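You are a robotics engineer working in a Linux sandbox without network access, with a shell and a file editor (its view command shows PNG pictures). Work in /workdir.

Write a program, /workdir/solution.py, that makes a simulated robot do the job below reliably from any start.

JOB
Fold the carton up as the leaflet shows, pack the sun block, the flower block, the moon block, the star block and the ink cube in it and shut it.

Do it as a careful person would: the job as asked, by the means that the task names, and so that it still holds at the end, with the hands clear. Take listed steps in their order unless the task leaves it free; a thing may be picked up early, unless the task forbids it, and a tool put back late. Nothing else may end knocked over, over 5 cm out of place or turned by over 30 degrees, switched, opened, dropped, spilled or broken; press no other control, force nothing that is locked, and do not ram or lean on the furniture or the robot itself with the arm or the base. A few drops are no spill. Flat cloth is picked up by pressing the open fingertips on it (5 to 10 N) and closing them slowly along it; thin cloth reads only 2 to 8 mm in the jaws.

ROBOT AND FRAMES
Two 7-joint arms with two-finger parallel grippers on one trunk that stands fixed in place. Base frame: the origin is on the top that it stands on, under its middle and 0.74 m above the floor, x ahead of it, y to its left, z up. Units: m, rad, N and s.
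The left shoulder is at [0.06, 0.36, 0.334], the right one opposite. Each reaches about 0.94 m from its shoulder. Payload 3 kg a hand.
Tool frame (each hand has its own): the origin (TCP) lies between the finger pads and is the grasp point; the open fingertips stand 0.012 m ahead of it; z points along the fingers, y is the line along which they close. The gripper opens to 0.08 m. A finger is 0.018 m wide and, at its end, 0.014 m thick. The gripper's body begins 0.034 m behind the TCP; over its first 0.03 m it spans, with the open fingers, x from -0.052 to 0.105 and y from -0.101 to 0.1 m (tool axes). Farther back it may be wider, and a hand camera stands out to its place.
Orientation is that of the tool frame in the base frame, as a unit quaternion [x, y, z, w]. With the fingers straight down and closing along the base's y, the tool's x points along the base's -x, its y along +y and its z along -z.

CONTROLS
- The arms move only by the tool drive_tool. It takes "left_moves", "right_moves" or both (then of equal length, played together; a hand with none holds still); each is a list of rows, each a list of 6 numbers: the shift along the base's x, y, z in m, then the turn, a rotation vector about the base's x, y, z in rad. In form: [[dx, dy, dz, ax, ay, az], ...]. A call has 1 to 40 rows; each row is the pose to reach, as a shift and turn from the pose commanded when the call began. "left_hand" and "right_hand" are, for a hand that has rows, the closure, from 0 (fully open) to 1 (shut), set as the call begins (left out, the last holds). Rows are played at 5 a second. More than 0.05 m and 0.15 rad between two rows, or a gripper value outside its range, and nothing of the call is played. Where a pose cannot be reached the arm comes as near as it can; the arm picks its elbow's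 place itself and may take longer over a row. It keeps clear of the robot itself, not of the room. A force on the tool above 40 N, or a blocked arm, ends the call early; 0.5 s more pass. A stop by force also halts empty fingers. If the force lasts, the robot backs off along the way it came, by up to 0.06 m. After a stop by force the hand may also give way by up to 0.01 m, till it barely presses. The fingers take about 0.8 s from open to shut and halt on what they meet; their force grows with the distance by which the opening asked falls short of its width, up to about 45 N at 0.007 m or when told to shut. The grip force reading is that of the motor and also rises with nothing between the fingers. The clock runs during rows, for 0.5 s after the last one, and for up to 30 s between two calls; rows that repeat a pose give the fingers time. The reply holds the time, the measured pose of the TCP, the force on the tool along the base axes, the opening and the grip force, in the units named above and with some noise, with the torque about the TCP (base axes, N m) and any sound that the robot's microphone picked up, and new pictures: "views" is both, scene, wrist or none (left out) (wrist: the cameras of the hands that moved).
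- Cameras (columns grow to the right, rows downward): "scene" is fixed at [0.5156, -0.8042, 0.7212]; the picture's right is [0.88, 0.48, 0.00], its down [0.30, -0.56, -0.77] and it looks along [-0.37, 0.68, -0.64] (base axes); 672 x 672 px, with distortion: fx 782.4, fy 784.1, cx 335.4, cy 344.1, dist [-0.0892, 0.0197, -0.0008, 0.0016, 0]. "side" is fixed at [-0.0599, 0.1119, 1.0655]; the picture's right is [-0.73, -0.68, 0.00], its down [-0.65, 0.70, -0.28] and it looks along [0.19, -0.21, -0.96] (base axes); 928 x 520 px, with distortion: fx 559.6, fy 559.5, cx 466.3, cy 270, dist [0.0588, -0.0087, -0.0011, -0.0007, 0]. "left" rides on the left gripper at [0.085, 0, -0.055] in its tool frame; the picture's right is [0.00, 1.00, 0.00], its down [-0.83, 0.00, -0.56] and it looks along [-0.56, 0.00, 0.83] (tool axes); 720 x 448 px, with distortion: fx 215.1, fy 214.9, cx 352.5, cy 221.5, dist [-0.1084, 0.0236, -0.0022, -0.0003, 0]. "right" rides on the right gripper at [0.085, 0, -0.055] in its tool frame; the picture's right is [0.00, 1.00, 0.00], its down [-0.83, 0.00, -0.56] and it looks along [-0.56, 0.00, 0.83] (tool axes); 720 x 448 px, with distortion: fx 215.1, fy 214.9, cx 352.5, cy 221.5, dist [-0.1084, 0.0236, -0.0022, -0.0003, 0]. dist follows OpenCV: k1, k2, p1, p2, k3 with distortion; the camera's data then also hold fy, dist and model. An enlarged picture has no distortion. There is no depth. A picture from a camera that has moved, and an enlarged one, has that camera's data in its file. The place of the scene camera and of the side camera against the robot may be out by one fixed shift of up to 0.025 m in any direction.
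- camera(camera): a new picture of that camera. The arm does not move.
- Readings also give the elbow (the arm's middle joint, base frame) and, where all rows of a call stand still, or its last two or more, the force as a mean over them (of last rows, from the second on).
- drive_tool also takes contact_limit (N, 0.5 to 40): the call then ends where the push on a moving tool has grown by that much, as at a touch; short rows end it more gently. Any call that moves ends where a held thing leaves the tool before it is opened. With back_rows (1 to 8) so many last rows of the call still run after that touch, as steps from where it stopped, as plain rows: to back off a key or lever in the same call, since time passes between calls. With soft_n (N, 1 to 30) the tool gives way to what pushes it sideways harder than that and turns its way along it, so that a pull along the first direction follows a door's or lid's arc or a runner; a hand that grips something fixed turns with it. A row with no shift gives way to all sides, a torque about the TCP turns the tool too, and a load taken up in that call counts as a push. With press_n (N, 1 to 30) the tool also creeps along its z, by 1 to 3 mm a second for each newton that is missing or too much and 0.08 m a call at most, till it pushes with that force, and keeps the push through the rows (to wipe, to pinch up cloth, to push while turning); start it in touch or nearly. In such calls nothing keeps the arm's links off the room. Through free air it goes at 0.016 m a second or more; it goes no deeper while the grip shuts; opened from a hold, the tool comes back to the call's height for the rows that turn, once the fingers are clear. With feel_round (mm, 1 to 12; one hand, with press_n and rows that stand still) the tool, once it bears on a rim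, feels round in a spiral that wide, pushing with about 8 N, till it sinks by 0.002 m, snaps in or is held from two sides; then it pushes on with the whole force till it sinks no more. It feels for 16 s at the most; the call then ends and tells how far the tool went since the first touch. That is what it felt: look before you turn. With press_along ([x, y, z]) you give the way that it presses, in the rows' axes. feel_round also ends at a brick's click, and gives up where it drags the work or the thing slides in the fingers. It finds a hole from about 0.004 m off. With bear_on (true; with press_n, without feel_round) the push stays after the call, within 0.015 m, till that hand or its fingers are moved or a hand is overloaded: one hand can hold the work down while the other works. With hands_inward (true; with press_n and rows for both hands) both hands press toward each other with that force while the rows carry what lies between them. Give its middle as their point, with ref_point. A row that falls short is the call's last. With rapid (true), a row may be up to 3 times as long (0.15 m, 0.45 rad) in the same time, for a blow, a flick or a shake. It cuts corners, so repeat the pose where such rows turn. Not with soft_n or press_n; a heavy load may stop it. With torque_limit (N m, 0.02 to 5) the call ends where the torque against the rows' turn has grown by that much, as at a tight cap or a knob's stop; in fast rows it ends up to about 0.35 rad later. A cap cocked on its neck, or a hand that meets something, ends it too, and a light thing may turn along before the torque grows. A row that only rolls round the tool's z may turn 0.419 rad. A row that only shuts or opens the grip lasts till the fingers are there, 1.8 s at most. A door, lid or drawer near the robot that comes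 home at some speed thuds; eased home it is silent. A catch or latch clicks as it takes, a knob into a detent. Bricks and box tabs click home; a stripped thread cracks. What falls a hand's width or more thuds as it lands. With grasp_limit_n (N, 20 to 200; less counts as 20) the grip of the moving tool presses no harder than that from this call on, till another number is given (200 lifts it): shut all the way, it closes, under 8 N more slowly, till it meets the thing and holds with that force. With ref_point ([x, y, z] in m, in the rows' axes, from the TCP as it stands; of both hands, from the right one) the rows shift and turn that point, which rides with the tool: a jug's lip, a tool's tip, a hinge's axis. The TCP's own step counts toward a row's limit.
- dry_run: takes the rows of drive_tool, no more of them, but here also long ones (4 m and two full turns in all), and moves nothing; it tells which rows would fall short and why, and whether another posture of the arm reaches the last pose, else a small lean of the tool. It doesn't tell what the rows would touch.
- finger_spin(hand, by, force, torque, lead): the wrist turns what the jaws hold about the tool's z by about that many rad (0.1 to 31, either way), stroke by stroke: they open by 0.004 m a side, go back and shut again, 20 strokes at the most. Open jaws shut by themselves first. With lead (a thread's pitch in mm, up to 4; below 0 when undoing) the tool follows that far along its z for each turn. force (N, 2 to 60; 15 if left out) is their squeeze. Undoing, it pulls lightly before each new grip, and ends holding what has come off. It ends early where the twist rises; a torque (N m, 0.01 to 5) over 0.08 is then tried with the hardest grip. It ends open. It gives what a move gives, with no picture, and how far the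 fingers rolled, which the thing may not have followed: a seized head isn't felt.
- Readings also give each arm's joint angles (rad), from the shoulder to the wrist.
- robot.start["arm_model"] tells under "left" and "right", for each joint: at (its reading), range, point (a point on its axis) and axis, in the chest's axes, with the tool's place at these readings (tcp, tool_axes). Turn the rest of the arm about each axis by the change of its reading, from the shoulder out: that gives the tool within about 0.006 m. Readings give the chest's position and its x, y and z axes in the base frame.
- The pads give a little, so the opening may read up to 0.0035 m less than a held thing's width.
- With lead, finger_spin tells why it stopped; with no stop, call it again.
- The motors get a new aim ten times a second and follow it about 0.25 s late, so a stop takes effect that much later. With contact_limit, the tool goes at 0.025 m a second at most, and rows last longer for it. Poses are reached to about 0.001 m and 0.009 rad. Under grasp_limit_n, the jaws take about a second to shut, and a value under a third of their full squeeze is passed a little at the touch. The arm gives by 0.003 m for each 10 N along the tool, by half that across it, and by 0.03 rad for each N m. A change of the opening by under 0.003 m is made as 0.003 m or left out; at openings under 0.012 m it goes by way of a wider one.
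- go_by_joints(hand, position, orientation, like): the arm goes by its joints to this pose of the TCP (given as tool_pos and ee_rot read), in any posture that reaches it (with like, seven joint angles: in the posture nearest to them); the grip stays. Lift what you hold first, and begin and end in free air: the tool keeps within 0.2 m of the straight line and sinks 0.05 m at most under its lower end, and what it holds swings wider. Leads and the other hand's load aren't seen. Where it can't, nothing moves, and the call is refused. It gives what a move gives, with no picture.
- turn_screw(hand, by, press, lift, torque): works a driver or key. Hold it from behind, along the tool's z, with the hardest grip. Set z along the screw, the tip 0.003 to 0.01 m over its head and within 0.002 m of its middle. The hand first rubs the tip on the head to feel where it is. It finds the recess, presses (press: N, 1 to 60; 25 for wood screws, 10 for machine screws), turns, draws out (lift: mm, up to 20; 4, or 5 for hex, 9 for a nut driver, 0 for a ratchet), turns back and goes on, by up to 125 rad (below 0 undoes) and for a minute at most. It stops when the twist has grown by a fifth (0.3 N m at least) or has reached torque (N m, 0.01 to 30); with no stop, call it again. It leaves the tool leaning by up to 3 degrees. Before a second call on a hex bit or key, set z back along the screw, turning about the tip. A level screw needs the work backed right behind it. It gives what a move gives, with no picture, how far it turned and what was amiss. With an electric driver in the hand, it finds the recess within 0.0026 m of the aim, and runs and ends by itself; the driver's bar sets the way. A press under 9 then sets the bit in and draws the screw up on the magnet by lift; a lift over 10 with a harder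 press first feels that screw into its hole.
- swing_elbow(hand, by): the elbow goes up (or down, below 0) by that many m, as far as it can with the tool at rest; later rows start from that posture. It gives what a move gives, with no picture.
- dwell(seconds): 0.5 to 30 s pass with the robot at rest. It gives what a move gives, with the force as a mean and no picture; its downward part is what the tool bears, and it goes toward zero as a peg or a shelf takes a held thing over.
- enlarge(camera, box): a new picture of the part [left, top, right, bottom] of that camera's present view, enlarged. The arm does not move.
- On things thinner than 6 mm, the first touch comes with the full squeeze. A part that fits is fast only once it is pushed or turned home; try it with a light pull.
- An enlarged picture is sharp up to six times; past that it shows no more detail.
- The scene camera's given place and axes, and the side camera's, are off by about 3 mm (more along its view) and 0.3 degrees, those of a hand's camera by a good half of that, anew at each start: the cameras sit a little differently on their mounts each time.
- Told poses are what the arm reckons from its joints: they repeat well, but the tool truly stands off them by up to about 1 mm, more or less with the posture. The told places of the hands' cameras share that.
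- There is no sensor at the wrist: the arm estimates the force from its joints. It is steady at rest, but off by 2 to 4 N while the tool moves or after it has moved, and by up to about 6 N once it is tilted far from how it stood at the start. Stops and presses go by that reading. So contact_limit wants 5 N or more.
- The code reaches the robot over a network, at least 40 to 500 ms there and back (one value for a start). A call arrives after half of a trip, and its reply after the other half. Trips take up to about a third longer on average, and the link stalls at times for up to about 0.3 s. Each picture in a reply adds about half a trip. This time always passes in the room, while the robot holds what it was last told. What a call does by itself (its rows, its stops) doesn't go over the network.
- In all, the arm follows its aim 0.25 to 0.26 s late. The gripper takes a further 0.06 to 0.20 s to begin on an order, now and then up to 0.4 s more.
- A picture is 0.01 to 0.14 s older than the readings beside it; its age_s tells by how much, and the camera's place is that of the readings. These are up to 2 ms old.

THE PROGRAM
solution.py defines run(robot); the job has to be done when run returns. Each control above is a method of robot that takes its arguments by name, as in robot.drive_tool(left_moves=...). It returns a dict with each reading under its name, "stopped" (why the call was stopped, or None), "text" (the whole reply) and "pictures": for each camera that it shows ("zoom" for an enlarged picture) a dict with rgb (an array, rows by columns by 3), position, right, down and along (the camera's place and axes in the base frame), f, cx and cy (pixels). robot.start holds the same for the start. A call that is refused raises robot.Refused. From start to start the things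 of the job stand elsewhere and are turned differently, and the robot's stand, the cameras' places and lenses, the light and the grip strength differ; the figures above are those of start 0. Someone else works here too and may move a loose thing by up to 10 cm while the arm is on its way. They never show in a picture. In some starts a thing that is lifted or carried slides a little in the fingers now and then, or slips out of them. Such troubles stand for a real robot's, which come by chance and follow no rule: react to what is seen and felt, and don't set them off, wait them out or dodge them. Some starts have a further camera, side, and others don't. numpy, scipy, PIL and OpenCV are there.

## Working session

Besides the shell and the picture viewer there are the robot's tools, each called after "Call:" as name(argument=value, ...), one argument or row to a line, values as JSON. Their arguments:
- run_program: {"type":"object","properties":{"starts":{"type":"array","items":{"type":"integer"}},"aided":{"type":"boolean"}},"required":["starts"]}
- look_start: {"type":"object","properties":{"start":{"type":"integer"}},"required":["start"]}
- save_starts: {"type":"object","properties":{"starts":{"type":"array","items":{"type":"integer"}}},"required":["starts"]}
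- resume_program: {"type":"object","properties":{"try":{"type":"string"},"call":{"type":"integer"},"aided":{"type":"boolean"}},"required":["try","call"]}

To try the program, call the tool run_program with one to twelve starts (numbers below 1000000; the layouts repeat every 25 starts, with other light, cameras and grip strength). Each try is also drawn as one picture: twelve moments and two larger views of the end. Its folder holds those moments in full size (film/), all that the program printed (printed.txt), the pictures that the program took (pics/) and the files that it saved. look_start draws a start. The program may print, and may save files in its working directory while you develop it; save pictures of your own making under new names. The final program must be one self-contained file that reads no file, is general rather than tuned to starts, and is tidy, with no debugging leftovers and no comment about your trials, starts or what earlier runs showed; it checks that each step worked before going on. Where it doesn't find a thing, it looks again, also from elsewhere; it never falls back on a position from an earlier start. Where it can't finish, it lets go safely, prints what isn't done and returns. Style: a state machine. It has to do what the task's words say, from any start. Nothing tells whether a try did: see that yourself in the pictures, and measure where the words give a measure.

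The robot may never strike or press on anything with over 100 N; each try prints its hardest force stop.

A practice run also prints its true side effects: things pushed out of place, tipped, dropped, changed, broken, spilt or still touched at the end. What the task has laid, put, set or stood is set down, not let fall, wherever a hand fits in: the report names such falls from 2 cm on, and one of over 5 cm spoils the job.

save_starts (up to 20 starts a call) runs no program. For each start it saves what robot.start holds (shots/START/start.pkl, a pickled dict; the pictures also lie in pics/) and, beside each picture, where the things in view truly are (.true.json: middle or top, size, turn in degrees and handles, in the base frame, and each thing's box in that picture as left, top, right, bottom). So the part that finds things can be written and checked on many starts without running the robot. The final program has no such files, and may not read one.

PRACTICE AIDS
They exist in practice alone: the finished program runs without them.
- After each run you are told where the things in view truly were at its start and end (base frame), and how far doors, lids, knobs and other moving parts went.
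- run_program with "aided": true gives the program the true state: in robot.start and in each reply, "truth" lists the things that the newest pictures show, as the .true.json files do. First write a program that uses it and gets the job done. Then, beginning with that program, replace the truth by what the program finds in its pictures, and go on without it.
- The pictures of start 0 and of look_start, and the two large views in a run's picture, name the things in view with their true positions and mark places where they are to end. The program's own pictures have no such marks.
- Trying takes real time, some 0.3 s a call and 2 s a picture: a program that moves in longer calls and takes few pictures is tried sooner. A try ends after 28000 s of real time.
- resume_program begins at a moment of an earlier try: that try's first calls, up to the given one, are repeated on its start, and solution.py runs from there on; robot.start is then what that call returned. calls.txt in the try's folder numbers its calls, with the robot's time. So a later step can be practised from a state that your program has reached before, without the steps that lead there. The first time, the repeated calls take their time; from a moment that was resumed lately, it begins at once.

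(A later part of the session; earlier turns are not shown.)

```bash
cd /workdir; ./sm 108 | grep -o "start5..\|shut[0-9]" | paste - - | tr '\n' ' '; echo; ./sm 107 | grep -o "start[0-9]*\|shut[0-9]" | tr '\n' ' '; echo;  ./sm 106 | grep -o "start[0-9]*\|shut[0-9]" | tr '\n' ' '; echo; ./sm 104 | grep -o "start[0-9]*\|shut[0-9]" | tr '\n' ' '; echo; for s in 514 517; do grep -B3 "passed its" runs/118_start$s/log.txt | cut -c1-140; done; sed -n '/STATE shut/,/STATE move_box/p' runs/118_start520/log.txt | cut -c1-150
```

```text
start500	shut2 start501	shut2 start502	shut2 start503	shut3 start504	shut2 start505	shut2 start506	shut2 start507	shut3 start508	shut2 start509	shut2 start510	shut2 start511	shut2 
start319 start320 shut3 start321 shut2 start322 shut2 start323 start325 shut3 start327 shut2 start328 start329 start332 shut2 start426 shut2 start449 
start205 start218 start302 start311 start312 shut2 start313 start314 start315 shut3 start316 shut2 start317 shut6 start401 start424 
start241 shut2 start254 shut2 start302 start303 shut2 start305 shut2 start306 shut2 start308 shut2 start309 shut2 start310 shut2 start324 shut2 start326 shut2 start349 shut2 
#203 go_by r=396,-145,140 F=-0,-1,0 op=30
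#204 drive r=396,-145,138 F=0,-0,-0 op=16
#205 drive l=118,-146,17 F=1,0,2 op=16 r=385,-145,17 F=-1,-1,1 op=16
#206 drive l=118,-146,13 F=0,0,2 op=16 r=384,-145,12 F=-0,-0,-0 op=16 STOP stopped in row 6 (right hand): the force on the tool passed its l
#203 go_by r=396,-144,140 F=1,-0,-0 op=30
#204 drive r=396,-144,138 F=1,-0,-0 op=16
#205 drive l=118,-144,17 F=-1,1,0 op=16 r=385,-145,17 F=0,-0,-1 op=16
#206 drive l=118,-144,13 F=0,0,-0 op=16 r=385,-144,12 F=0,-1,-1 op=16 STOP stopped in row 7 (right hand): the force on the tool passed its l
STATE shut
#358 go_by r=309,-96,273 F=-0,0,0 op=38
#359 enlar
  see [280.  -52.2 195.5] q=0.65 fw=89 wt=86 iw=94 bw=30 f=68 ns=89 nfe=90 nbe=91 nw=92 fs=89 ffe=90 fbe=84 fw=95
#360 go_by r=350,-136,228 F=0,-0,1 op=38
#361 drive r=350,-136,228 F=0,-0,1 op=44
#362 drive r=387,-286,89 F=-0,0,1 op=44
#363 go_by l=380,300,330 F=0,1,0 op=16
#364 go_by l=362,45,170 F=1,1,-0 op=16
#365 drive l=356,67,73 F=-2,-0,-1 op=80
#366 drive l=358,60,32 F=-0,1,0 op=80
#367 drive r=316,-105,94 F=0,-1,4 op=44
#368 drive r=316,-105,94 F=1,-1,4 op=44
#369 drive r=313,-94,84 F=-1,-0,5 op=44
#370 drive l=349,92,78 F=0,-0,-1 op=80
#371 drive r=312,-91,77 F=-1,-0,4 op=44
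#372 go_by l=267,68,82 F=0,-0,-0 op=80
#373 drive l=237,47,79 F=-1,0,0 op=64
#374 drive l=247,11,79 F=-2,3,-3 op=64
#375 drive l=247,12,70 F=-1,1,-2 op=64 r=312,-89,74 F=-1,-1,9 op=44
#376 drive l=256,72,92 F=-1,1,-1 op=64
#377 drive r=312,-88,72 F=-6,-7,34 op=44
#378 dwell
#379 drive r=328,-133,133 F=-0,-0,0 op=44
STATE shut
#380 drive r=327,-132,140 F=-0,0,1 op=44
#381 go_by r=350,-480,330 F=-0,0,1 op=44
#382 drive l=255,72,140 F=1,0,0 op=64
#383 go_by l=305,-52,260 F=0,0,-1 op=64
#384 enlar
  see [272.2 -41.5 195.6] q=0.42 fw=89 wt=86 iw=94 bw=73 l=16 f=88 ns=89 nfe=90 nbe=91 nw=92 fs=89 ffe=90 fbe=84 fw=95
#385 go_by l=380,300,330 F=0,-0,-2 op=64
#386 go_by l=330,661,360 F=0,0,-0 op=64
#387 go_by r=343,-126,228 F=1,0,1 op=44
#388 drive r=343,-126,228 F=1,-0,1 op=44
#389 drive r=344,-222,92 F=1,-2,0 op=44
#390 go_by l=380,300,330 F=0,0,-1 op=64
#391 go_by l=354,56,171 F=0,-0,-1 op=64
#392 drive l=348,77,74 F=-1,0,-1 op=80
#393 drive l=350,76,61 F=-2,-1,6 op=80 STOP stopped in row 4 (left hand): the force on the tool passed its limit at 43 N (the readings are from after 
Trouble while trying to shut the lid: stopped in row 4 (left hand): the force on the tool passed its limit at 43 N (the readings are from after the st
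#394 drive l=349,76,61 F=-2,-0,-1 op=80
#395 drive l=348,86,106 F=-0,1,-1 op=80
#396 drive r=343,-222,93 F=0,-1,0 op=64
#397 drive r=344,-231,137 F=0,0,0 op=64
#398 drive r=345,-232,260 F=-1,-0,1 op=64
#399 go_by r=350,-480,330 F=-1,1,2 op=64
#400 drive l=347,86,261 F=1,-2,-2 op=80
#401 go_by l=380,301,330 F=-0,0,0 op=80
STATE shut
#402 go_by l=327,-147,260 F=0,-1,0 op=80
#403 enlar
  see [269.2 -34.5 195.6] q=0.60 fw=89 wt=86 iw=94 bw=49 l=44 f=88 ns=89 nfe=90 nbe=91 nw=92 fs=89 ffe=90 fbe=84 fw=95
#404 go_by l=380,300,331 F=0,0,-1 op=80
#405 go_by l=330,661,360 F=0,0,-1 op=80
#406 go_by r=340,-119,228 F=-0,-0,0 op=64
#407 drive r=340,-119,228 F=-0,-1,0 op=44
#408 drive r=340,-215,92 F=0,-1,1 op=44
#409 go_by l=380,300,330 F=-0,1,-0 op=80
#410 go_by l=352,63,171 F=-0,1,-0 op=80
#411 drive l=345,84,73 F=-0,-0,-1 op=80
#412 drive l=347,77,33 F=0,2,-0 op=80
#413 drive r=304,-88,94 F=-0,-1,2 op=44
#414 drive r=302,-76,83 F=-1,-0,3 op=44
#415 drive l=338,110,78 F=0,0,-2 op=80
#416 drive r=301,-73,78 F=-1,1,5 op=44
#417 go_by l=257,86,82 F=1,0,0 op=80
#418 drive l=226,64,78 F=0,0,-0 op=64
#419 drive l=237,29,79 F=0,2,0 op=64
#420 drive l=236,30,70 F=-0,1,1 op=64 r=300,-72,71 F=-1,-0,5 op=44
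#421 drive l=245,90,92 F=-2,-1,-1 op=64
#422 drive r=300,-70,66 F=-2,-0,7 op=44
#423 dwell
#424 drive r=318,-115,134 F=0,-1,-0 op=44
STATE shut
#425 drive r=318,-115,140 F=1,-0,0 op=44
#426 go_by r=350,-480,330 F=-0,1,1 op=44
#427 drive l=246,91,140 F=-0,-1,-1 op=64
#428 go_by l=294,-34,260 F=-0,-0,-0 op=64
#429 enlar
  see [270.5 -35.2 196. ] q=0.66 fw=89 wt=86 iw=94 bw=89 l=96 f=88 ns=89 nfe=90 nbe=91 nw=92 fs=89 ffe=90 fbe=84 fw=95
STATE move_box
```

```bash
cd /workdir; ls; wc -l src/*; ls runs | tail -30
```

```text
__pycache__
bak
chk.py
dev
fk
jq
lg
lv
lw
mk
mont.py
mx
my
mz.py
parts.py
pics
pk
r1.py
rect.py
runs
shots
sm
solution.py
src
start0
sub.py
tape.py
tm.py
top.py
truths.py
v
  324 src/a_base.py
  183 src/b_view.py
  156 src/c2_eyes.py
  266 src/c_model.py
  478 src/d_steps.py
  198 src/e_job.py
  103 src/z_dev.py
 1708 total
108_start503
108_start504
108_start505
108_start506
108_start507
108_start508
108_start509
108_start510
108_start511
109_start501
110_start501
111_start501
112_start501
113_start501
114_start501
115_start501
116_start501
117_start501
118_start512
118_start513
118_start514
118_start515
118_start516
118_start517
118_start518
118_start519
118_start520
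118_start521
118_start523
118_start524
```

```bash
cd /workdir; cat src/d_steps.py
```

```text
# ---------------------------------------------------------------- the job

SIDES_PLACE = Place(252, -120, 180)
EARS_PLACE = {FRONT: Place(260, -40, 180), BACK: Place(278, -12, 180)}
FRONT_PLACE = Place(262, -115, 180)
WINGS_PLACE = Place(252, 55, 180)
ROCK_PLACE = Place(255, -40, 185)
PACK_PLACE = Place(280, -50, 195)
PACK_PLACE_AT_EDGE = Place(262, -25, 198)
TRAY_ASIDE = Place(193, 212, 0)
LEAFLET_ASIDE_X = 440.0
BOX_END_X = 192.0
SPOTS = ((0, 36), (-28, 0), (28, 0), (-28, -36), (28, -36), (-28, 38), (28, 38))
SIDE_HAND = {NEAR: "left", FAR: "right"}
CREASE_TIME = 10.0  # seconds for which a fold is held beyond its angle

Pair = namedtuple("Pair", "names hinge length v opening lean overfold rest")
SIDE_PAIR = Pair(SIDES, SIDE_HINGE, WALL, 20, 48, 0, 141, 80)
WING_PAIR = Pair(WINGS, WING_HINGE, WING, 200, 16, 4, 162, 90)


def free_spot(packed):
    """A spot on the floor of the box with room for a block and the fingers; the box is filled from the back."""
    return max(SPOTS, key=lambda spot: min(room_to_grip(Place(*spot, 90), packed), -5))


class Hands:
    """The moves that fold and pack the carton. Each acts on the carton where it was last seen."""

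    def __init__(self, arms, carton):
        self.arms = arms
        self.carton = carton
        self.table_end = np.inf
        self.lid_creased = False

    @property
    def pack_place(self):
        return PACK_PLACE if PACK_PLACE.x + 60 < self.table_end else PACK_PLACE_AT_EDGE

    def at(self, *args, **kwargs):
        return self.carton.place.tool(*args, **kwargs)

    # -- making room

    def slide_leaflet(self, now, goal):
        """Takes the leaflet by a top corner, so that the wrist keeps off what is behind it, and slides it."""
        def grip(place):
            reach = LEAFLET_SLOPE - 25
            spot = place.point((reach * sin(LEAFLET_LEAN) + 2, LEAFLET_WIDTH / 2 - 28, reach * cos(LEAFLET_LEAN)))
            axes = place.axes @ turn((cos(LEAFLET_LEAN), 0, -sin(LEAFLET_LEAN)), -55) @ down(90, LEAFLET_LEAN, 0)
            return Pose(spot - TIP * axes[:, 2], axes)

        def clear(pose):
            back = pose.position - 55 * pose.axes[:, 2]
            return [Pose(back, pose.axes), Pose(back + [-60, 20, 70], pose.axes)]

        arms = self.arms
        beside, above = clear(grip(now))
        arms.arrive("left", above, 40)
        arms.go(left=beside)
        if not arms.go(left=grip(now), step=8, contact_limit=8):
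            raise Trouble("the fingers met the leaflet too early")
        arms.grasp("left", 0.5, 10)
        arms.go(left=grip(goal), step=6, swivel=2, hold=1, contact_limit=12)
        arms.jaws("left", 40)
        arms.go(left=clear(arms.aim["left"]), step=15)

    def slide_tray(self, now, goal, blocks):
        """Takes the tray by its rim, between the blocks, and slides it over the table."""
        taken = [now.local([block.x, block.y, 0])[:2] for block in blocks]
        along = max(range(-40, 100, 5), key=lambda u: min(
            [45, *(np.linalg.norm(spot - [u, -TRAY[1] / 2 + 8]) for spot in taken)]) - abs(u - 30) / 20)

        def grip(place, z=5.5):
            return place.tool((along, -TRAY[1] / 2 + 1.5, z), 0)

        arms = self.arms
        arms.arrive("right", grip(now, 32), 18)
        if not arms.go(right=grip(now), step=5, contact_limit=6):
            raise Trouble("the fingers met something on the tray")
        arms.grasp("right", 0.5, 10)
        arms.go(right=grip(goal), step=8, swivel=2, hold=1)
        arms.jaws("right", 18)

    def drag_blank(self, goal):
        """Presses on the flat blank and drags it toward a place.

        Fingers that are pushed ahead dig in, so they trail behind the wrist and never move away from their arm's base.
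        """
        def reach(hand, point):
            return np.linalg.norm(point[:2] - ARM_BASE[hand])

        now, arms = self.carton.place, self.arms
        spot = max(-106, goal.x - self.table_end + 18), -58, 0
        start, end = now.point(spot), goal.point(spot)
        hand = min(HANDS if reach("right", start) > 350 else ["left"], key=lambda hand: reach(hand, end) - reach(hand, start))
        end[:2] = ARM_BASE[hand] + (end[:2] - ARM_BASE[hand]) * min(1, (reach(hand, start) + 3) / reach(hand, end))
        lean = 26 if end[0] > start[0] else 0

        def fingers(point, yaw, z):
            return Place(*point[:2], yaw).tool((0, 0, z), 0, lean, 180, (-FINGER, 0))

        # The fingers creep on the card, so they go a little farther than the blank is to go.
        end += (end - start) * (0.04 + 2 / max(10, np.linalg.norm(end - start)))
        twist = wrapped(goal.yaw - now.yaw)
        arms.rest(*set(HANDS) - {hand})
        arms.arrive(hand, fingers(start, now.yaw, 12), FULLY_OPEN)
        arms.move(hand, fingers(start, now.yaw, -3), step=2, hold=2)
        arms.move(hand, fingers(end, now.yaw + 1.1 * twist + np.clip(twist, -3, 3), -3), step=3.5, swivel=1.5, hold=2, contact_limit=24)
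        dragged = Place(*arms.aim[hand].position[:2], bearing(arms.aim[hand].axes[:, 1]) + 90)
        self.carton.place = Place(*dragged.point(np.negative(spot))[:2], dragged.yaw)
        arms.move(hand, raised(arms.aim[hand], 10), step=4)

    def take_wall(self, v, lean=0, toward=None, z=32, posture=None):
        """Pinches the far wall with the right hand; returns the grip's pose as a function of place and height."""
        def grip(place, height=z, u=-SIDE_HINGE):
            return place.tool((u, v, height), 90, lean, toward)

        place, slant = self.carton.place, 35 * cos(self.carton.angle["far side"])
        self.arms.arrive("right", grip(place, 70, -SIDE_HINGE - slant), 30, posture)
        if not self.arms.go(right=grip(place, z, -SIDE_HINGE - slant), step=8, contact_limit=8):
            raise Trouble("a finger came down on the side wall")
        self.arms.grasp("right", 0.5, 8, grip(place))
        return grip

    def carry(self, goal):
        grip = self.take_wall(20)
        self.arms.go(right=grip(goal, 33), step=10, swivel=3, hold=1)
        self.carton.place = goal
        self.arms.jaws("right", 30)

    # -- side walls and lid wings

    def fold_pair(self, pair, goal=None):
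        """Folds up two flaps that lie flat opposite each other, one hand at each."""
        arms, edge = self.arms, pair.hinge + pair.length
        table = {NEAR: 0.0, FAR: 0.0}

        def finger(side, u, z, lean=0.0):
            return self.at((side * u, pair.v, z + table[side]), 0, lean, 0 if side == NEAR else 180, (-side * FINGER, 0))

        def both(points, step, lead=0.0, **options):
            """Under load the far arm yields upward and the near one downward, which `lead` makes up for."""
            arms.go(**{hand: [finger(side, u, z + side * lead * min(1, z / 10), lean) for u, z, lean in points]
                       for side, hand in SIDE_HAND.items()}, step=step, hold=1, **options)

        def one(side, points, step):
            arms.move(SIDE_HAND[side], [finger(side, *point) for point in points], step=step, hold=1)

        def span():
            return np.linalg.norm(arms.pose("left").position - arms.pose("right").position)

        def on_edge(angle, bite, lean):
            reach = pair.length - bite
            return pair.hinge + reach * cos(angle) + 0.7 * sin(angle), max(0.5, reach * sin(angle) - 4.5), lean

        def under(angle, bite):
            return (pair.hinge + pair.length * cos(angle) + 1.5 * sin(angle) - bite,
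                    min(pair.length - 9, pair.length * sin(angle) - 10), pair.lean)

        def over(angle):
            reach = pair.length - 10
            return (pair.hinge + reach * cos(angle) + 1.5 * sin(angle), 1.5 + reach * sin(angle) - 1.5 * cos(angle),
                    np.interp(angle, [90, 140], [pair.lean, 15]))

        arms.arrive("left", finger(NEAR, 115, 125), pair.opening, "squeeze near")
        arms.arrive("right", finger(FAR, 135, 125), pair.opening, "squeeze far")
        both([(edge + 6, 35, 0), (edge + 6, 4, 0)], 20)
        both([(edge + 6, -2, 0)], 1, contact_limit=30)
        table = {side: arms.pose(hand).position[2] - TIP for side, hand in SIDE_HAND.items()}

        # Between the fingers the edges centre the blank, and they rise with them.
        both([(edge + 6, 0.3, -3), (edge + 2, 0.3, -3), (edge, 0, -3), (edge - 2, -0.3, -3), (edge - 2, 6, -3)], 3)
        if goal:
            self.carton.place = goal
            arms.go(left=finger(NEAR, edge - 2, 6, -3), right=finger(FAR, edge - 2, 6, -3), step=8, swivel=2, hold=1)
        both([(edge - 2, 15.5, -3)], 3, lead=1.5)
        flat = span()
        for bite in (6, 8, 10, 12, 13.5):
            both([(edge - bite, 15.5, -3)], 2, lead=1.5)
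            if flat - span() > 5:
                break
        else:
            both([(edge - 2, 10, -3), (edge + 6, 4, -3)], 3)
            raise Trouble("the flaps did not give at their creases")

        # Taken anew from lower down, both are creased halfway, so that a finger fits under each.
        arms.wait(2)
        both([(edge - 4, 11, -3), (edge + 2, 7, -3), (edge + 4, 4, -3), (edge + 4, 0.5, -3)], 3)
        both([on_edge(*point) for point in ((8, 2, -3), (12, 4, -3), (18, 6, -3), (24, 6, -3),
                                            (30, 5, -2), (37, 5, 0), (45, 5, 2))], 3, lead=1)
        arms.wait(2)
        both([on_edge(35, 4, 2), on_edge(28, 2, 2), on_edge(22, 0, 2), on_edge(20, -5, 2),
              (edge + 4, 4, 2), (edge - 2.5, 6, 2)], 5)

        # One after the other is folded well past upright, against the other hand.
        # Beyond the table's edge the far finger reaches below the crease, so that the blank cannot tip.
        overhangs = self.carton.place.x + pair.hinge > self.table_end + 10
        foot = (pair.hinge, -4) if overhangs else (pair.hinge + 3, 8)
        for side in (FAR, NEAR):
            one(side, [under(*point) for point in ((27, 3), (32, 4), (38, 4), (45, 3), (55, 2), (65, 2), (75, 2), (90, 2))], 5)
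            one(side, [over(angle) for angle in np.linspace(105, pair.overfold, 6)], 7)
            arms.wait(CREASE_TIME)
            one(side, [over(angle) for angle in np.linspace(pair.overfold - 15, 95, 5)]
                + [(pair.hinge + 14, pair.length - 9, pair.lean)], 10)
            if side == FAR:
                one(side, [(pair.hinge + 14, 20, 10), (pair.hinge + 14, foot[1], 18), (*foot, 18)], 7)
        self.carton.angle.update(dict.fromkeys(pair.names, pair.rest))
        arms.go(left=finger(NEAR, 100, 80), right=finger(FAR, 100, 80, 10))

    # -- ears

    def ear_pose(self, side, end, angle, off=0.0, lift=0.0):
        """Shut fingers against the outside of an ear that stands at an angle; end is -1 in front and 1 behind."""
        along = np.array([-side * sin(angle), end * cos(angle), 0])
        outward = np.array([side * cos(angle), end * sin(angle), 0])
        azimuth = end * side * np.clip(angle, 0 if end > 0 else 12 if side == NEAR else 30, 180 if side == NEAR else 50)
        back = np.interp(angle, [0, 45, 90], (23, 17, 10) if end > 0 else (12, 6, 0)) if side == NEAR else 0
        lean = 4 * outward - back * along
        axes = down(azimuth, np.linalg.norm(lean), bearing(lean))
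        corners = SHUT_FINGERS @ axes.T
        height = 20 - corners[:, 2].min()
        corners = corners[corners[:, 2] + height < 50]
        depth = corners @ outward
        contact = np.average(corners, 0, np.exp(-depth / 1.5))
        spot = [side * 82, end * 68, height + lift] + (40 - contact @ along) * along + (1.5 + off - depth.min()) * outward
        place = self.carton.place
        return Pose(place.point(spot), place.axes @ axes)

    def fold_ears(self, end, sides):
        """One hand folds the ears of one end while the other holds the blank down at the other end."""
        arms = self.arms
        folder, holder = ("left", "right") if end < 0 else ("right", "left")
        spot, azimuth, posture = ((-38, 143), 90, "hold lid") if end < 0 else ((0, -140), -110, "hold front")
        arms.rest(folder)
        arms.arrive(holder, self.at((*spot, 8), azimuth), 56, posture)
        arms.move(holder, self.at((*spot, -3), azimuth), step=2, hold=1)
        for side in sides:
            def pose(angle, **more):
                return self.ear_pose(side, end, angle, **more)

            off = 14 + 75 * max(0.0, cos(self.carton.angle[SIDE_NAME[side]]) - 0.1) + (10 if side == NEAR and end > 0 else 0)
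            arms.arrive(folder, pose(0, off=off, lift=42), 0, EARS[end][side] if side == NEAR else None)
            arms.move(folder, pose(0, off=off), step=15)
            arms.move(folder, [pose(angle) for angle in np.linspace(0, 156, 15)], step=10, hold=1)
            arms.wait(CREASE_TIME)
            arms.move(folder, [pose(angle) for angle in np.linspace(146, 80, 6)]
                      + [pose(75, off=4), pose(75, off=4, lift=42)], step=12)
            self.carton.angle[EARS[end][side]] = 88
        if end > 0:
            above, *push = (self.at((u, 50, z), 170, 15, 270) for u, z in ((116, 64), (116, 38), (91, 38), (104, 38), (104, 64)))
            arms.swing("right", raised(above, 70), "near wall")
            arms.go(right=[above, *push], step=12)
        arms.move(holder, raised(arms.aim[holder], 60))

    # -- front wall

    def on_inner_wall(self, u, angle):
        """A point near the end of the inner wall, bent by an angle over the upright front wall."""
        return u, -FRONT_HINGE + 42 * sin(angle) - 1.5 * cos(angle), 50 + 42 * cos(angle) + 1.5 * sin(angle)

    def straddle(self, v, z, y, lean=0):
        """The left hand across the front wall, with the point that is y behind the middle of its fingers at (v, z)."""
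        return self.at((10, v, z), 0, lean, -90, (0, -y))

    def hold_for_front(self, z):
        """The right hand takes the carton to where the front wall is folded; returns its grip as a function of height."""
        grip = self.take_wall(44, 25, 90, posture="hold wall")
        self.arms.go(right=grip(FRONT_PLACE, z), step=8, swivel=3, hold=1)
        self.carton.place = FRONT_PLACE
        return lambda height: grip(FRONT_PLACE, height)

    def raise_front(self):
        """Creases the front wall upright and the inner wall over the ears, and lets them spring back halfway."""
        arms = self.arms

        def under(angle, bite, lean):
            return self.at((-55, -FRONT_HINGE - FRONT_LENGTH * cos(angle) - 1.5 * sin(angle) + 12 * sin(lean) + bite,
                            1.5 + FRONT_LENGTH * sin(angle) - 12 * cos(lean)), -90, lean, -90, (-FINGER, 0))

        def creasing(angle):
            return self.at(self.on_inner_wall(-45, angle), -90, 3 + angle / 6, -90, (-FINGER, 0))

        # The right hand lifts the carton a little, so that a left finger gets under the front edge.
        grip = self.hold_for_front(46)
        arms.arrive("left", under(9, -14, 15), 0, "raise front")
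        arms.go(left=under(9, 3.5, 15), step=3, hold=1)
        arms.go(left=[under(13, 4, 15), under(18, 4, 15)], right=[grip(38), grip(29.5)], step=3, hold=1)
        arms.go(left=[under(*point) for point in ((25, 3, 15), (32, 3, 15), (40, 3, 15), (50, 2, 12), (60, 2, 8),
                                                  (70, 1, 5), (75, 1, 4), (80, 1, 3), (85, 1, 3), (90, 0, 3))], step=4, hold=1)
        arms.go(left=[creasing(angle) for angle in (5, 15, 30, 45, 60, 75, 90)], step=5, hold=1)
        arms.wait(5)
        arms.go(left=[creasing(angle) for angle in (70, 50, 30, 10)] + [under(angle, -3, 10) for angle in (80, 65, 50)], step=12)
        arms.go(left=raised(under(50, -20, 10), 30), right=grip(31.5))
        self.carton.angle.update({"front wall": 50, "wall top": 30, "inner wall": 30})

    def roll_front(self):
        """Rolls the inner wall over the ears: the open left hand pushes it in with one finger and straddles both walls."""
        arms, gap = self.arms, 46
        outside = gap / 2 + FINGER_END
        arms.swing("left", self.straddle(-125, 110, outside), "roll front")
        arms.move("left", self.straddle(-125, 85, outside, 6), gap)
        if self.carton.angle["inner wall"] < 60:
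            arms.go(left=[self.straddle(-108, 78, outside, 12), self.straddle(-85, 87, outside, 15)]
                    + [self.straddle(*self.on_inner_wall(0, angle)[1:], outside, lean)
                       for angle, lean in ((15, 18), (30, 22), (45, 28), (52, 34))], step=8)
        else:
            arms.go(left=[self.straddle(v, z, -gap / 2, 36) for v, z in ((-140, 60), (-114, 38), (-98, 41))], step=8)

        # The wall is set upright while the inner wall still slopes upward, or that would drag an ear in with it.
        arms.go(left=[self.straddle(v, z, -gap / 2, lean) for v, z, lean in
                      ((-85, 46, 36), (-74.5, 44, 36), (-74, 42, 24), (-74, 38, 12), (-74, 21, 12))], step=4, swivel=4, hold=3)
        arms.move("right", raised(arms.aim["right"], 1.5), 32, hold=3)
        arms.go(right=[self.at((-SIDE_HINGE, 60, 66), 90, 25, 90), self.at((-125, 90, 90), 90, 15, 90)])
        self.carton.angle.update({"front wall": 55, "wall top": 40, "inner wall": 70})

    def latch_front(self):
        """Works the inner wall upright by squeezes, and with the fingers still round it presses on its top with the palm.

        With the fingers close to the wall the palm drives the tabs into their slots; as they part it rolls the top flat.
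        """
        def fingers(gap, z):
            return self.straddle(-74.4, z, -max(gap, 3 * CARD) / 2)

        def press(gap, z, seconds, parting=0):
            arms.move("left", fingers(gap, 11), gap, hold=4)
            arms.move("left", fingers(gap + parting, z), gap + parting, step=1.2, hold=2, contact_limit=34)
            arms.wait(seconds)
            arms.go(left=fingers(gap + parting, 11), step=3, hold=1)

        arms = self.arms
        for gap, z in ((36, 25), (28, 21), (22, 17)):
            arms.move("left", fingers(gap, z), gap, step=5, hold=2)
        for _ in range(14):
            arms.move("left", fingers(28, 11), 28, step=5, hold=2)
            arms.move("left", fingers(0, 12), 0, hold=5)
            if arms.opening("left") > 11:
                continue
            for gap in (13, 7, 13):
                if arms.clicks < 2:
                    press(gap, -2, 3)
            press(22, -4, 5, parting=8)
            if arms.clicks >= 2:
                break
        arms.move("left", self.straddle(-69, 14, 0), 50, hold=3)
        arms.go(left=self.straddle(-69, 80, 0))

    # -- back wall and lid flap

    def fold_back(self):
        """Creases the back wall by rocking the box back onto it, while the lid lies on the table."""
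        arms = self.arms
        grip = self.take_wall(-33, 33, 270, 31, "rock")
        level, hinge = grip(ROCK_PLACE), ROCK_PLACE.point((0, BACK_HINGE, 1.5))

        def rocked(angle):
            tilt = turn(ROCK_PLACE.axes[:, 0], -angle)
            return Pose(hinge + tilt @ (level.position - hinge), tilt @ level.axes)

        arms.go(right=[rocked(angle) for angle in np.linspace(0, 75, 12)], step=12, hold=2)
        arms.wait(CREASE_TIME)
        arms.go(right=[rocked(angle) for angle in np.linspace(68, 0, 11)], step=15, hold=2)
        self.carton.place = self.pack_place
        self.carton.angle["back wall"] = 28
        arms.go(right=grip(self.carton.place), step=10, swivel=3, hold=1)
        arms.jaws("right", 28)

    def fold_flap(self):
        """Takes the flap at the end of the raised lid and turns it about its crease."""
        arms = self.arms
        crease = self.carton.flap_crease()
        slope = self.carton.angle["back wall"] + self.carton.angle["lid"] + self.carton.angle["flap"]

        def grip(angle, reach=15):
            return self.at((-25, crease[1] + reach * cos(angle), crease[2] + reach * sin(angle)), 0, 90 - angle, 90)

        first, last = max(slope, 62), self.carton.angle["back wall"] + self.carton.angle["lid"] + 117
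        arms.swing("right", grip(90, 90), "flap")
        arms.move("right", grip(first, 65), FULLY_OPEN)
        arms.go(right=grip(first), step=15)
        arms.grasp("right", 0.5, 8)
        arms.go(right=[grip(angle) for angle in np.linspace(first, last, 13)[1:]], swivel=5, hold=1)
        arms.wait(CREASE_TIME)
        arms.go(right=[grip(angle) for angle in np.linspace(last, last - 43, 5)[1:]], swivel=5, hold=1)
        self.carton.angle["flap"] = 68
        arms.jaws("right", 56)
        arms.go(right=grip(last - 43, 70))

    # -- blocks

    def fetch(self, block, spot):
        """Picks up a block and holds it over a spot of the box."""
        arms, box = self.arms, self.carton.place
        by_tray = abs(block.y - TRAY_ASIDE.y) < TRAY[1]
        grip = block.tool((0, 0, 12 if by_tray else 8), 0, pick_lean(block, box))
        arms.move("right", raised(grip, 24), 48)
        if not arms.go(right=grip, step=8, contact_limit=8):
            raise Trouble("a finger came down on a block")
        arms.grasp("right", 15, 45)

        # The block stays low until it has to pass over the front wall.
        way = [raised(grip, 26), self.at((spot[0], -116, 38), 90, 12), self.at((spot[0], -104, 76), 90, 12)]
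        if box.local(grip.position)[1] > -150:
            way = [raised(grip, 66)]
        arms.go(right=[*way, self.at((*spot, 76), 90, 12)], step=24)

    def set_down(self, spot):
        arms = self.arms
        arms.go(right=self.at((*spot, 44), 90, 12), step=16)
        arms.go(right=self.at((*spot, 11.5), 90, 12), step=5, hold=1, contact_limit=12)
        if arms.pose("right").position[2] > TIP + BLOCK_TOP + CARD:
            raise Trouble("the block came down on something")
        arms.jaws("right", 38)
        arms.go(right=self.at((*spot, 62), 90, 12))
        arms.lift_elbows("right")

    # -- lid

    def shut(self):
        """The right hand brings the lid down; the left keeps the box from sliding and then tucks the flap in."""
        arms = self.arms

        def behind(angle, u, gap=0):
            reach = WALL + LID
            return self.at((u, BACK_HINGE + reach * cos(angle) + 11 + gap, reach * sin(angle) - 16.5), 90)

        def on_lid(angle, reach=40, lean=10, u=-20):
            return self.at((u, BACK_HINGE - reach * cos(angle) + 1.5 * sin(angle), 50.4 + reach * sin(angle) + 1.5 * cos(angle)),
                           90, lean, 90, (-FINGER, 0))

        def stop(v, z):
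            return self.at((-105, v, z), 270, 12, 270, (-FINGER, 0))

        def tuck(v, z, u=15):
            return self.at((u, v, z), 270, 8, 270, (-FINGER, 0))

        # A straight lid is raised by its end; one that has sprung open again is pushed just above its crease.
        slope = self.carton.angle["back wall"]
        way = [behind(slope, -40, 14), *(behind(angle, np.interp(angle, [60, 80], [-40, -30])) for angle in np.linspace(slope, 88, 7)),
               *(on_lid(*point) for point in ((86, 115, 12, -30), (78, 105, 15, -30), (74, 88, 15, -30), (67, 84, 15, -30),
                                              (60, 78, 15, -25), (55, 60, 14)))]
        if self.lid_creased:
            way = [self.at((-20, 190, 80), 90, 12)]
        arms.park_left()
        arms.arrive("right", self.at((-45, 100, 215), 90), 44, "lid")
        arms.go(right=[self.at((-45, 250, 160), 90), way.pop(0)])
        arms.rest("left")
        arms.swing("left", stop(-60, 160), "stop")
        arms.move("left", stop(-82, 62), FULLY_OPEN)
        arms.go(left=[stop(-82, 22), stop(-74.5, 22)], step=10, hold=1)
        arms.go(right=[*way, on_lid(53, 40, 12)], step=10, hold=1)
        self.lid_creased = True
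        arms.go(right=[on_lid(angle) for angle in (47, 42, 35, 30)], step=5, hold=1)
        arms.go(left=[stop(-92, 24), stop(-108, 67)], step=10, hold=1)
        arms.go(right=[on_lid(25), on_lid(20)], step=5, hold=1)
        arms.swing("left", tuck(-108, 70, -20), "tuck")
        arms.move("left", tuck(-95, 67), 64)
        arms.go(left=tuck(-58, 67), step=4, hold=1)
        arms.go(right=[on_lid(angle) for angle in (17, 14, 11)], left=[tuck(-59, z) for z in (63, 60, 58)], step=1.5, hold=1)
        arms.go(left=[tuck(-100, 66), tuck(-115, 80, -10)], step=10)
        arms.go(right=[on_lid(angle) for angle in (8, 4, 0)], step=2, hold=1)
        self.carton.angle.update({"back wall": 89, "lid": 92, "flap": 88})
        arms.wait(CREASE_TIME)
        arms.go(right=[on_lid(10), self.at((-25, 90, 120), 90)], step=10)

    def push_box(self, by):
        """Pushes the shut box toward the robot with open fingers against its far wall."""
        def fingers(u, z=15):
            return self.at((u, 0, z), 0, 15, 180, (FINGER, 0))

        wall = -SIDE_HINGE - 1.5
        self.arms.arrive("right", fingers(wall - 10, 70), FULLY_OPEN)
        self.arms.go(right=fingers(wall - 10), step=15)
        self.arms.go(right=fingers(wall + by), step=6, hold=1)
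        self.arms.go(right=[fingers(wall + by - 10), fingers(wall + by - 10, 70)], step=15)
        self.carton.place = Place(*self.carton.place.point((by, 0, 0))[:2], self.carton.place.yaw)
```

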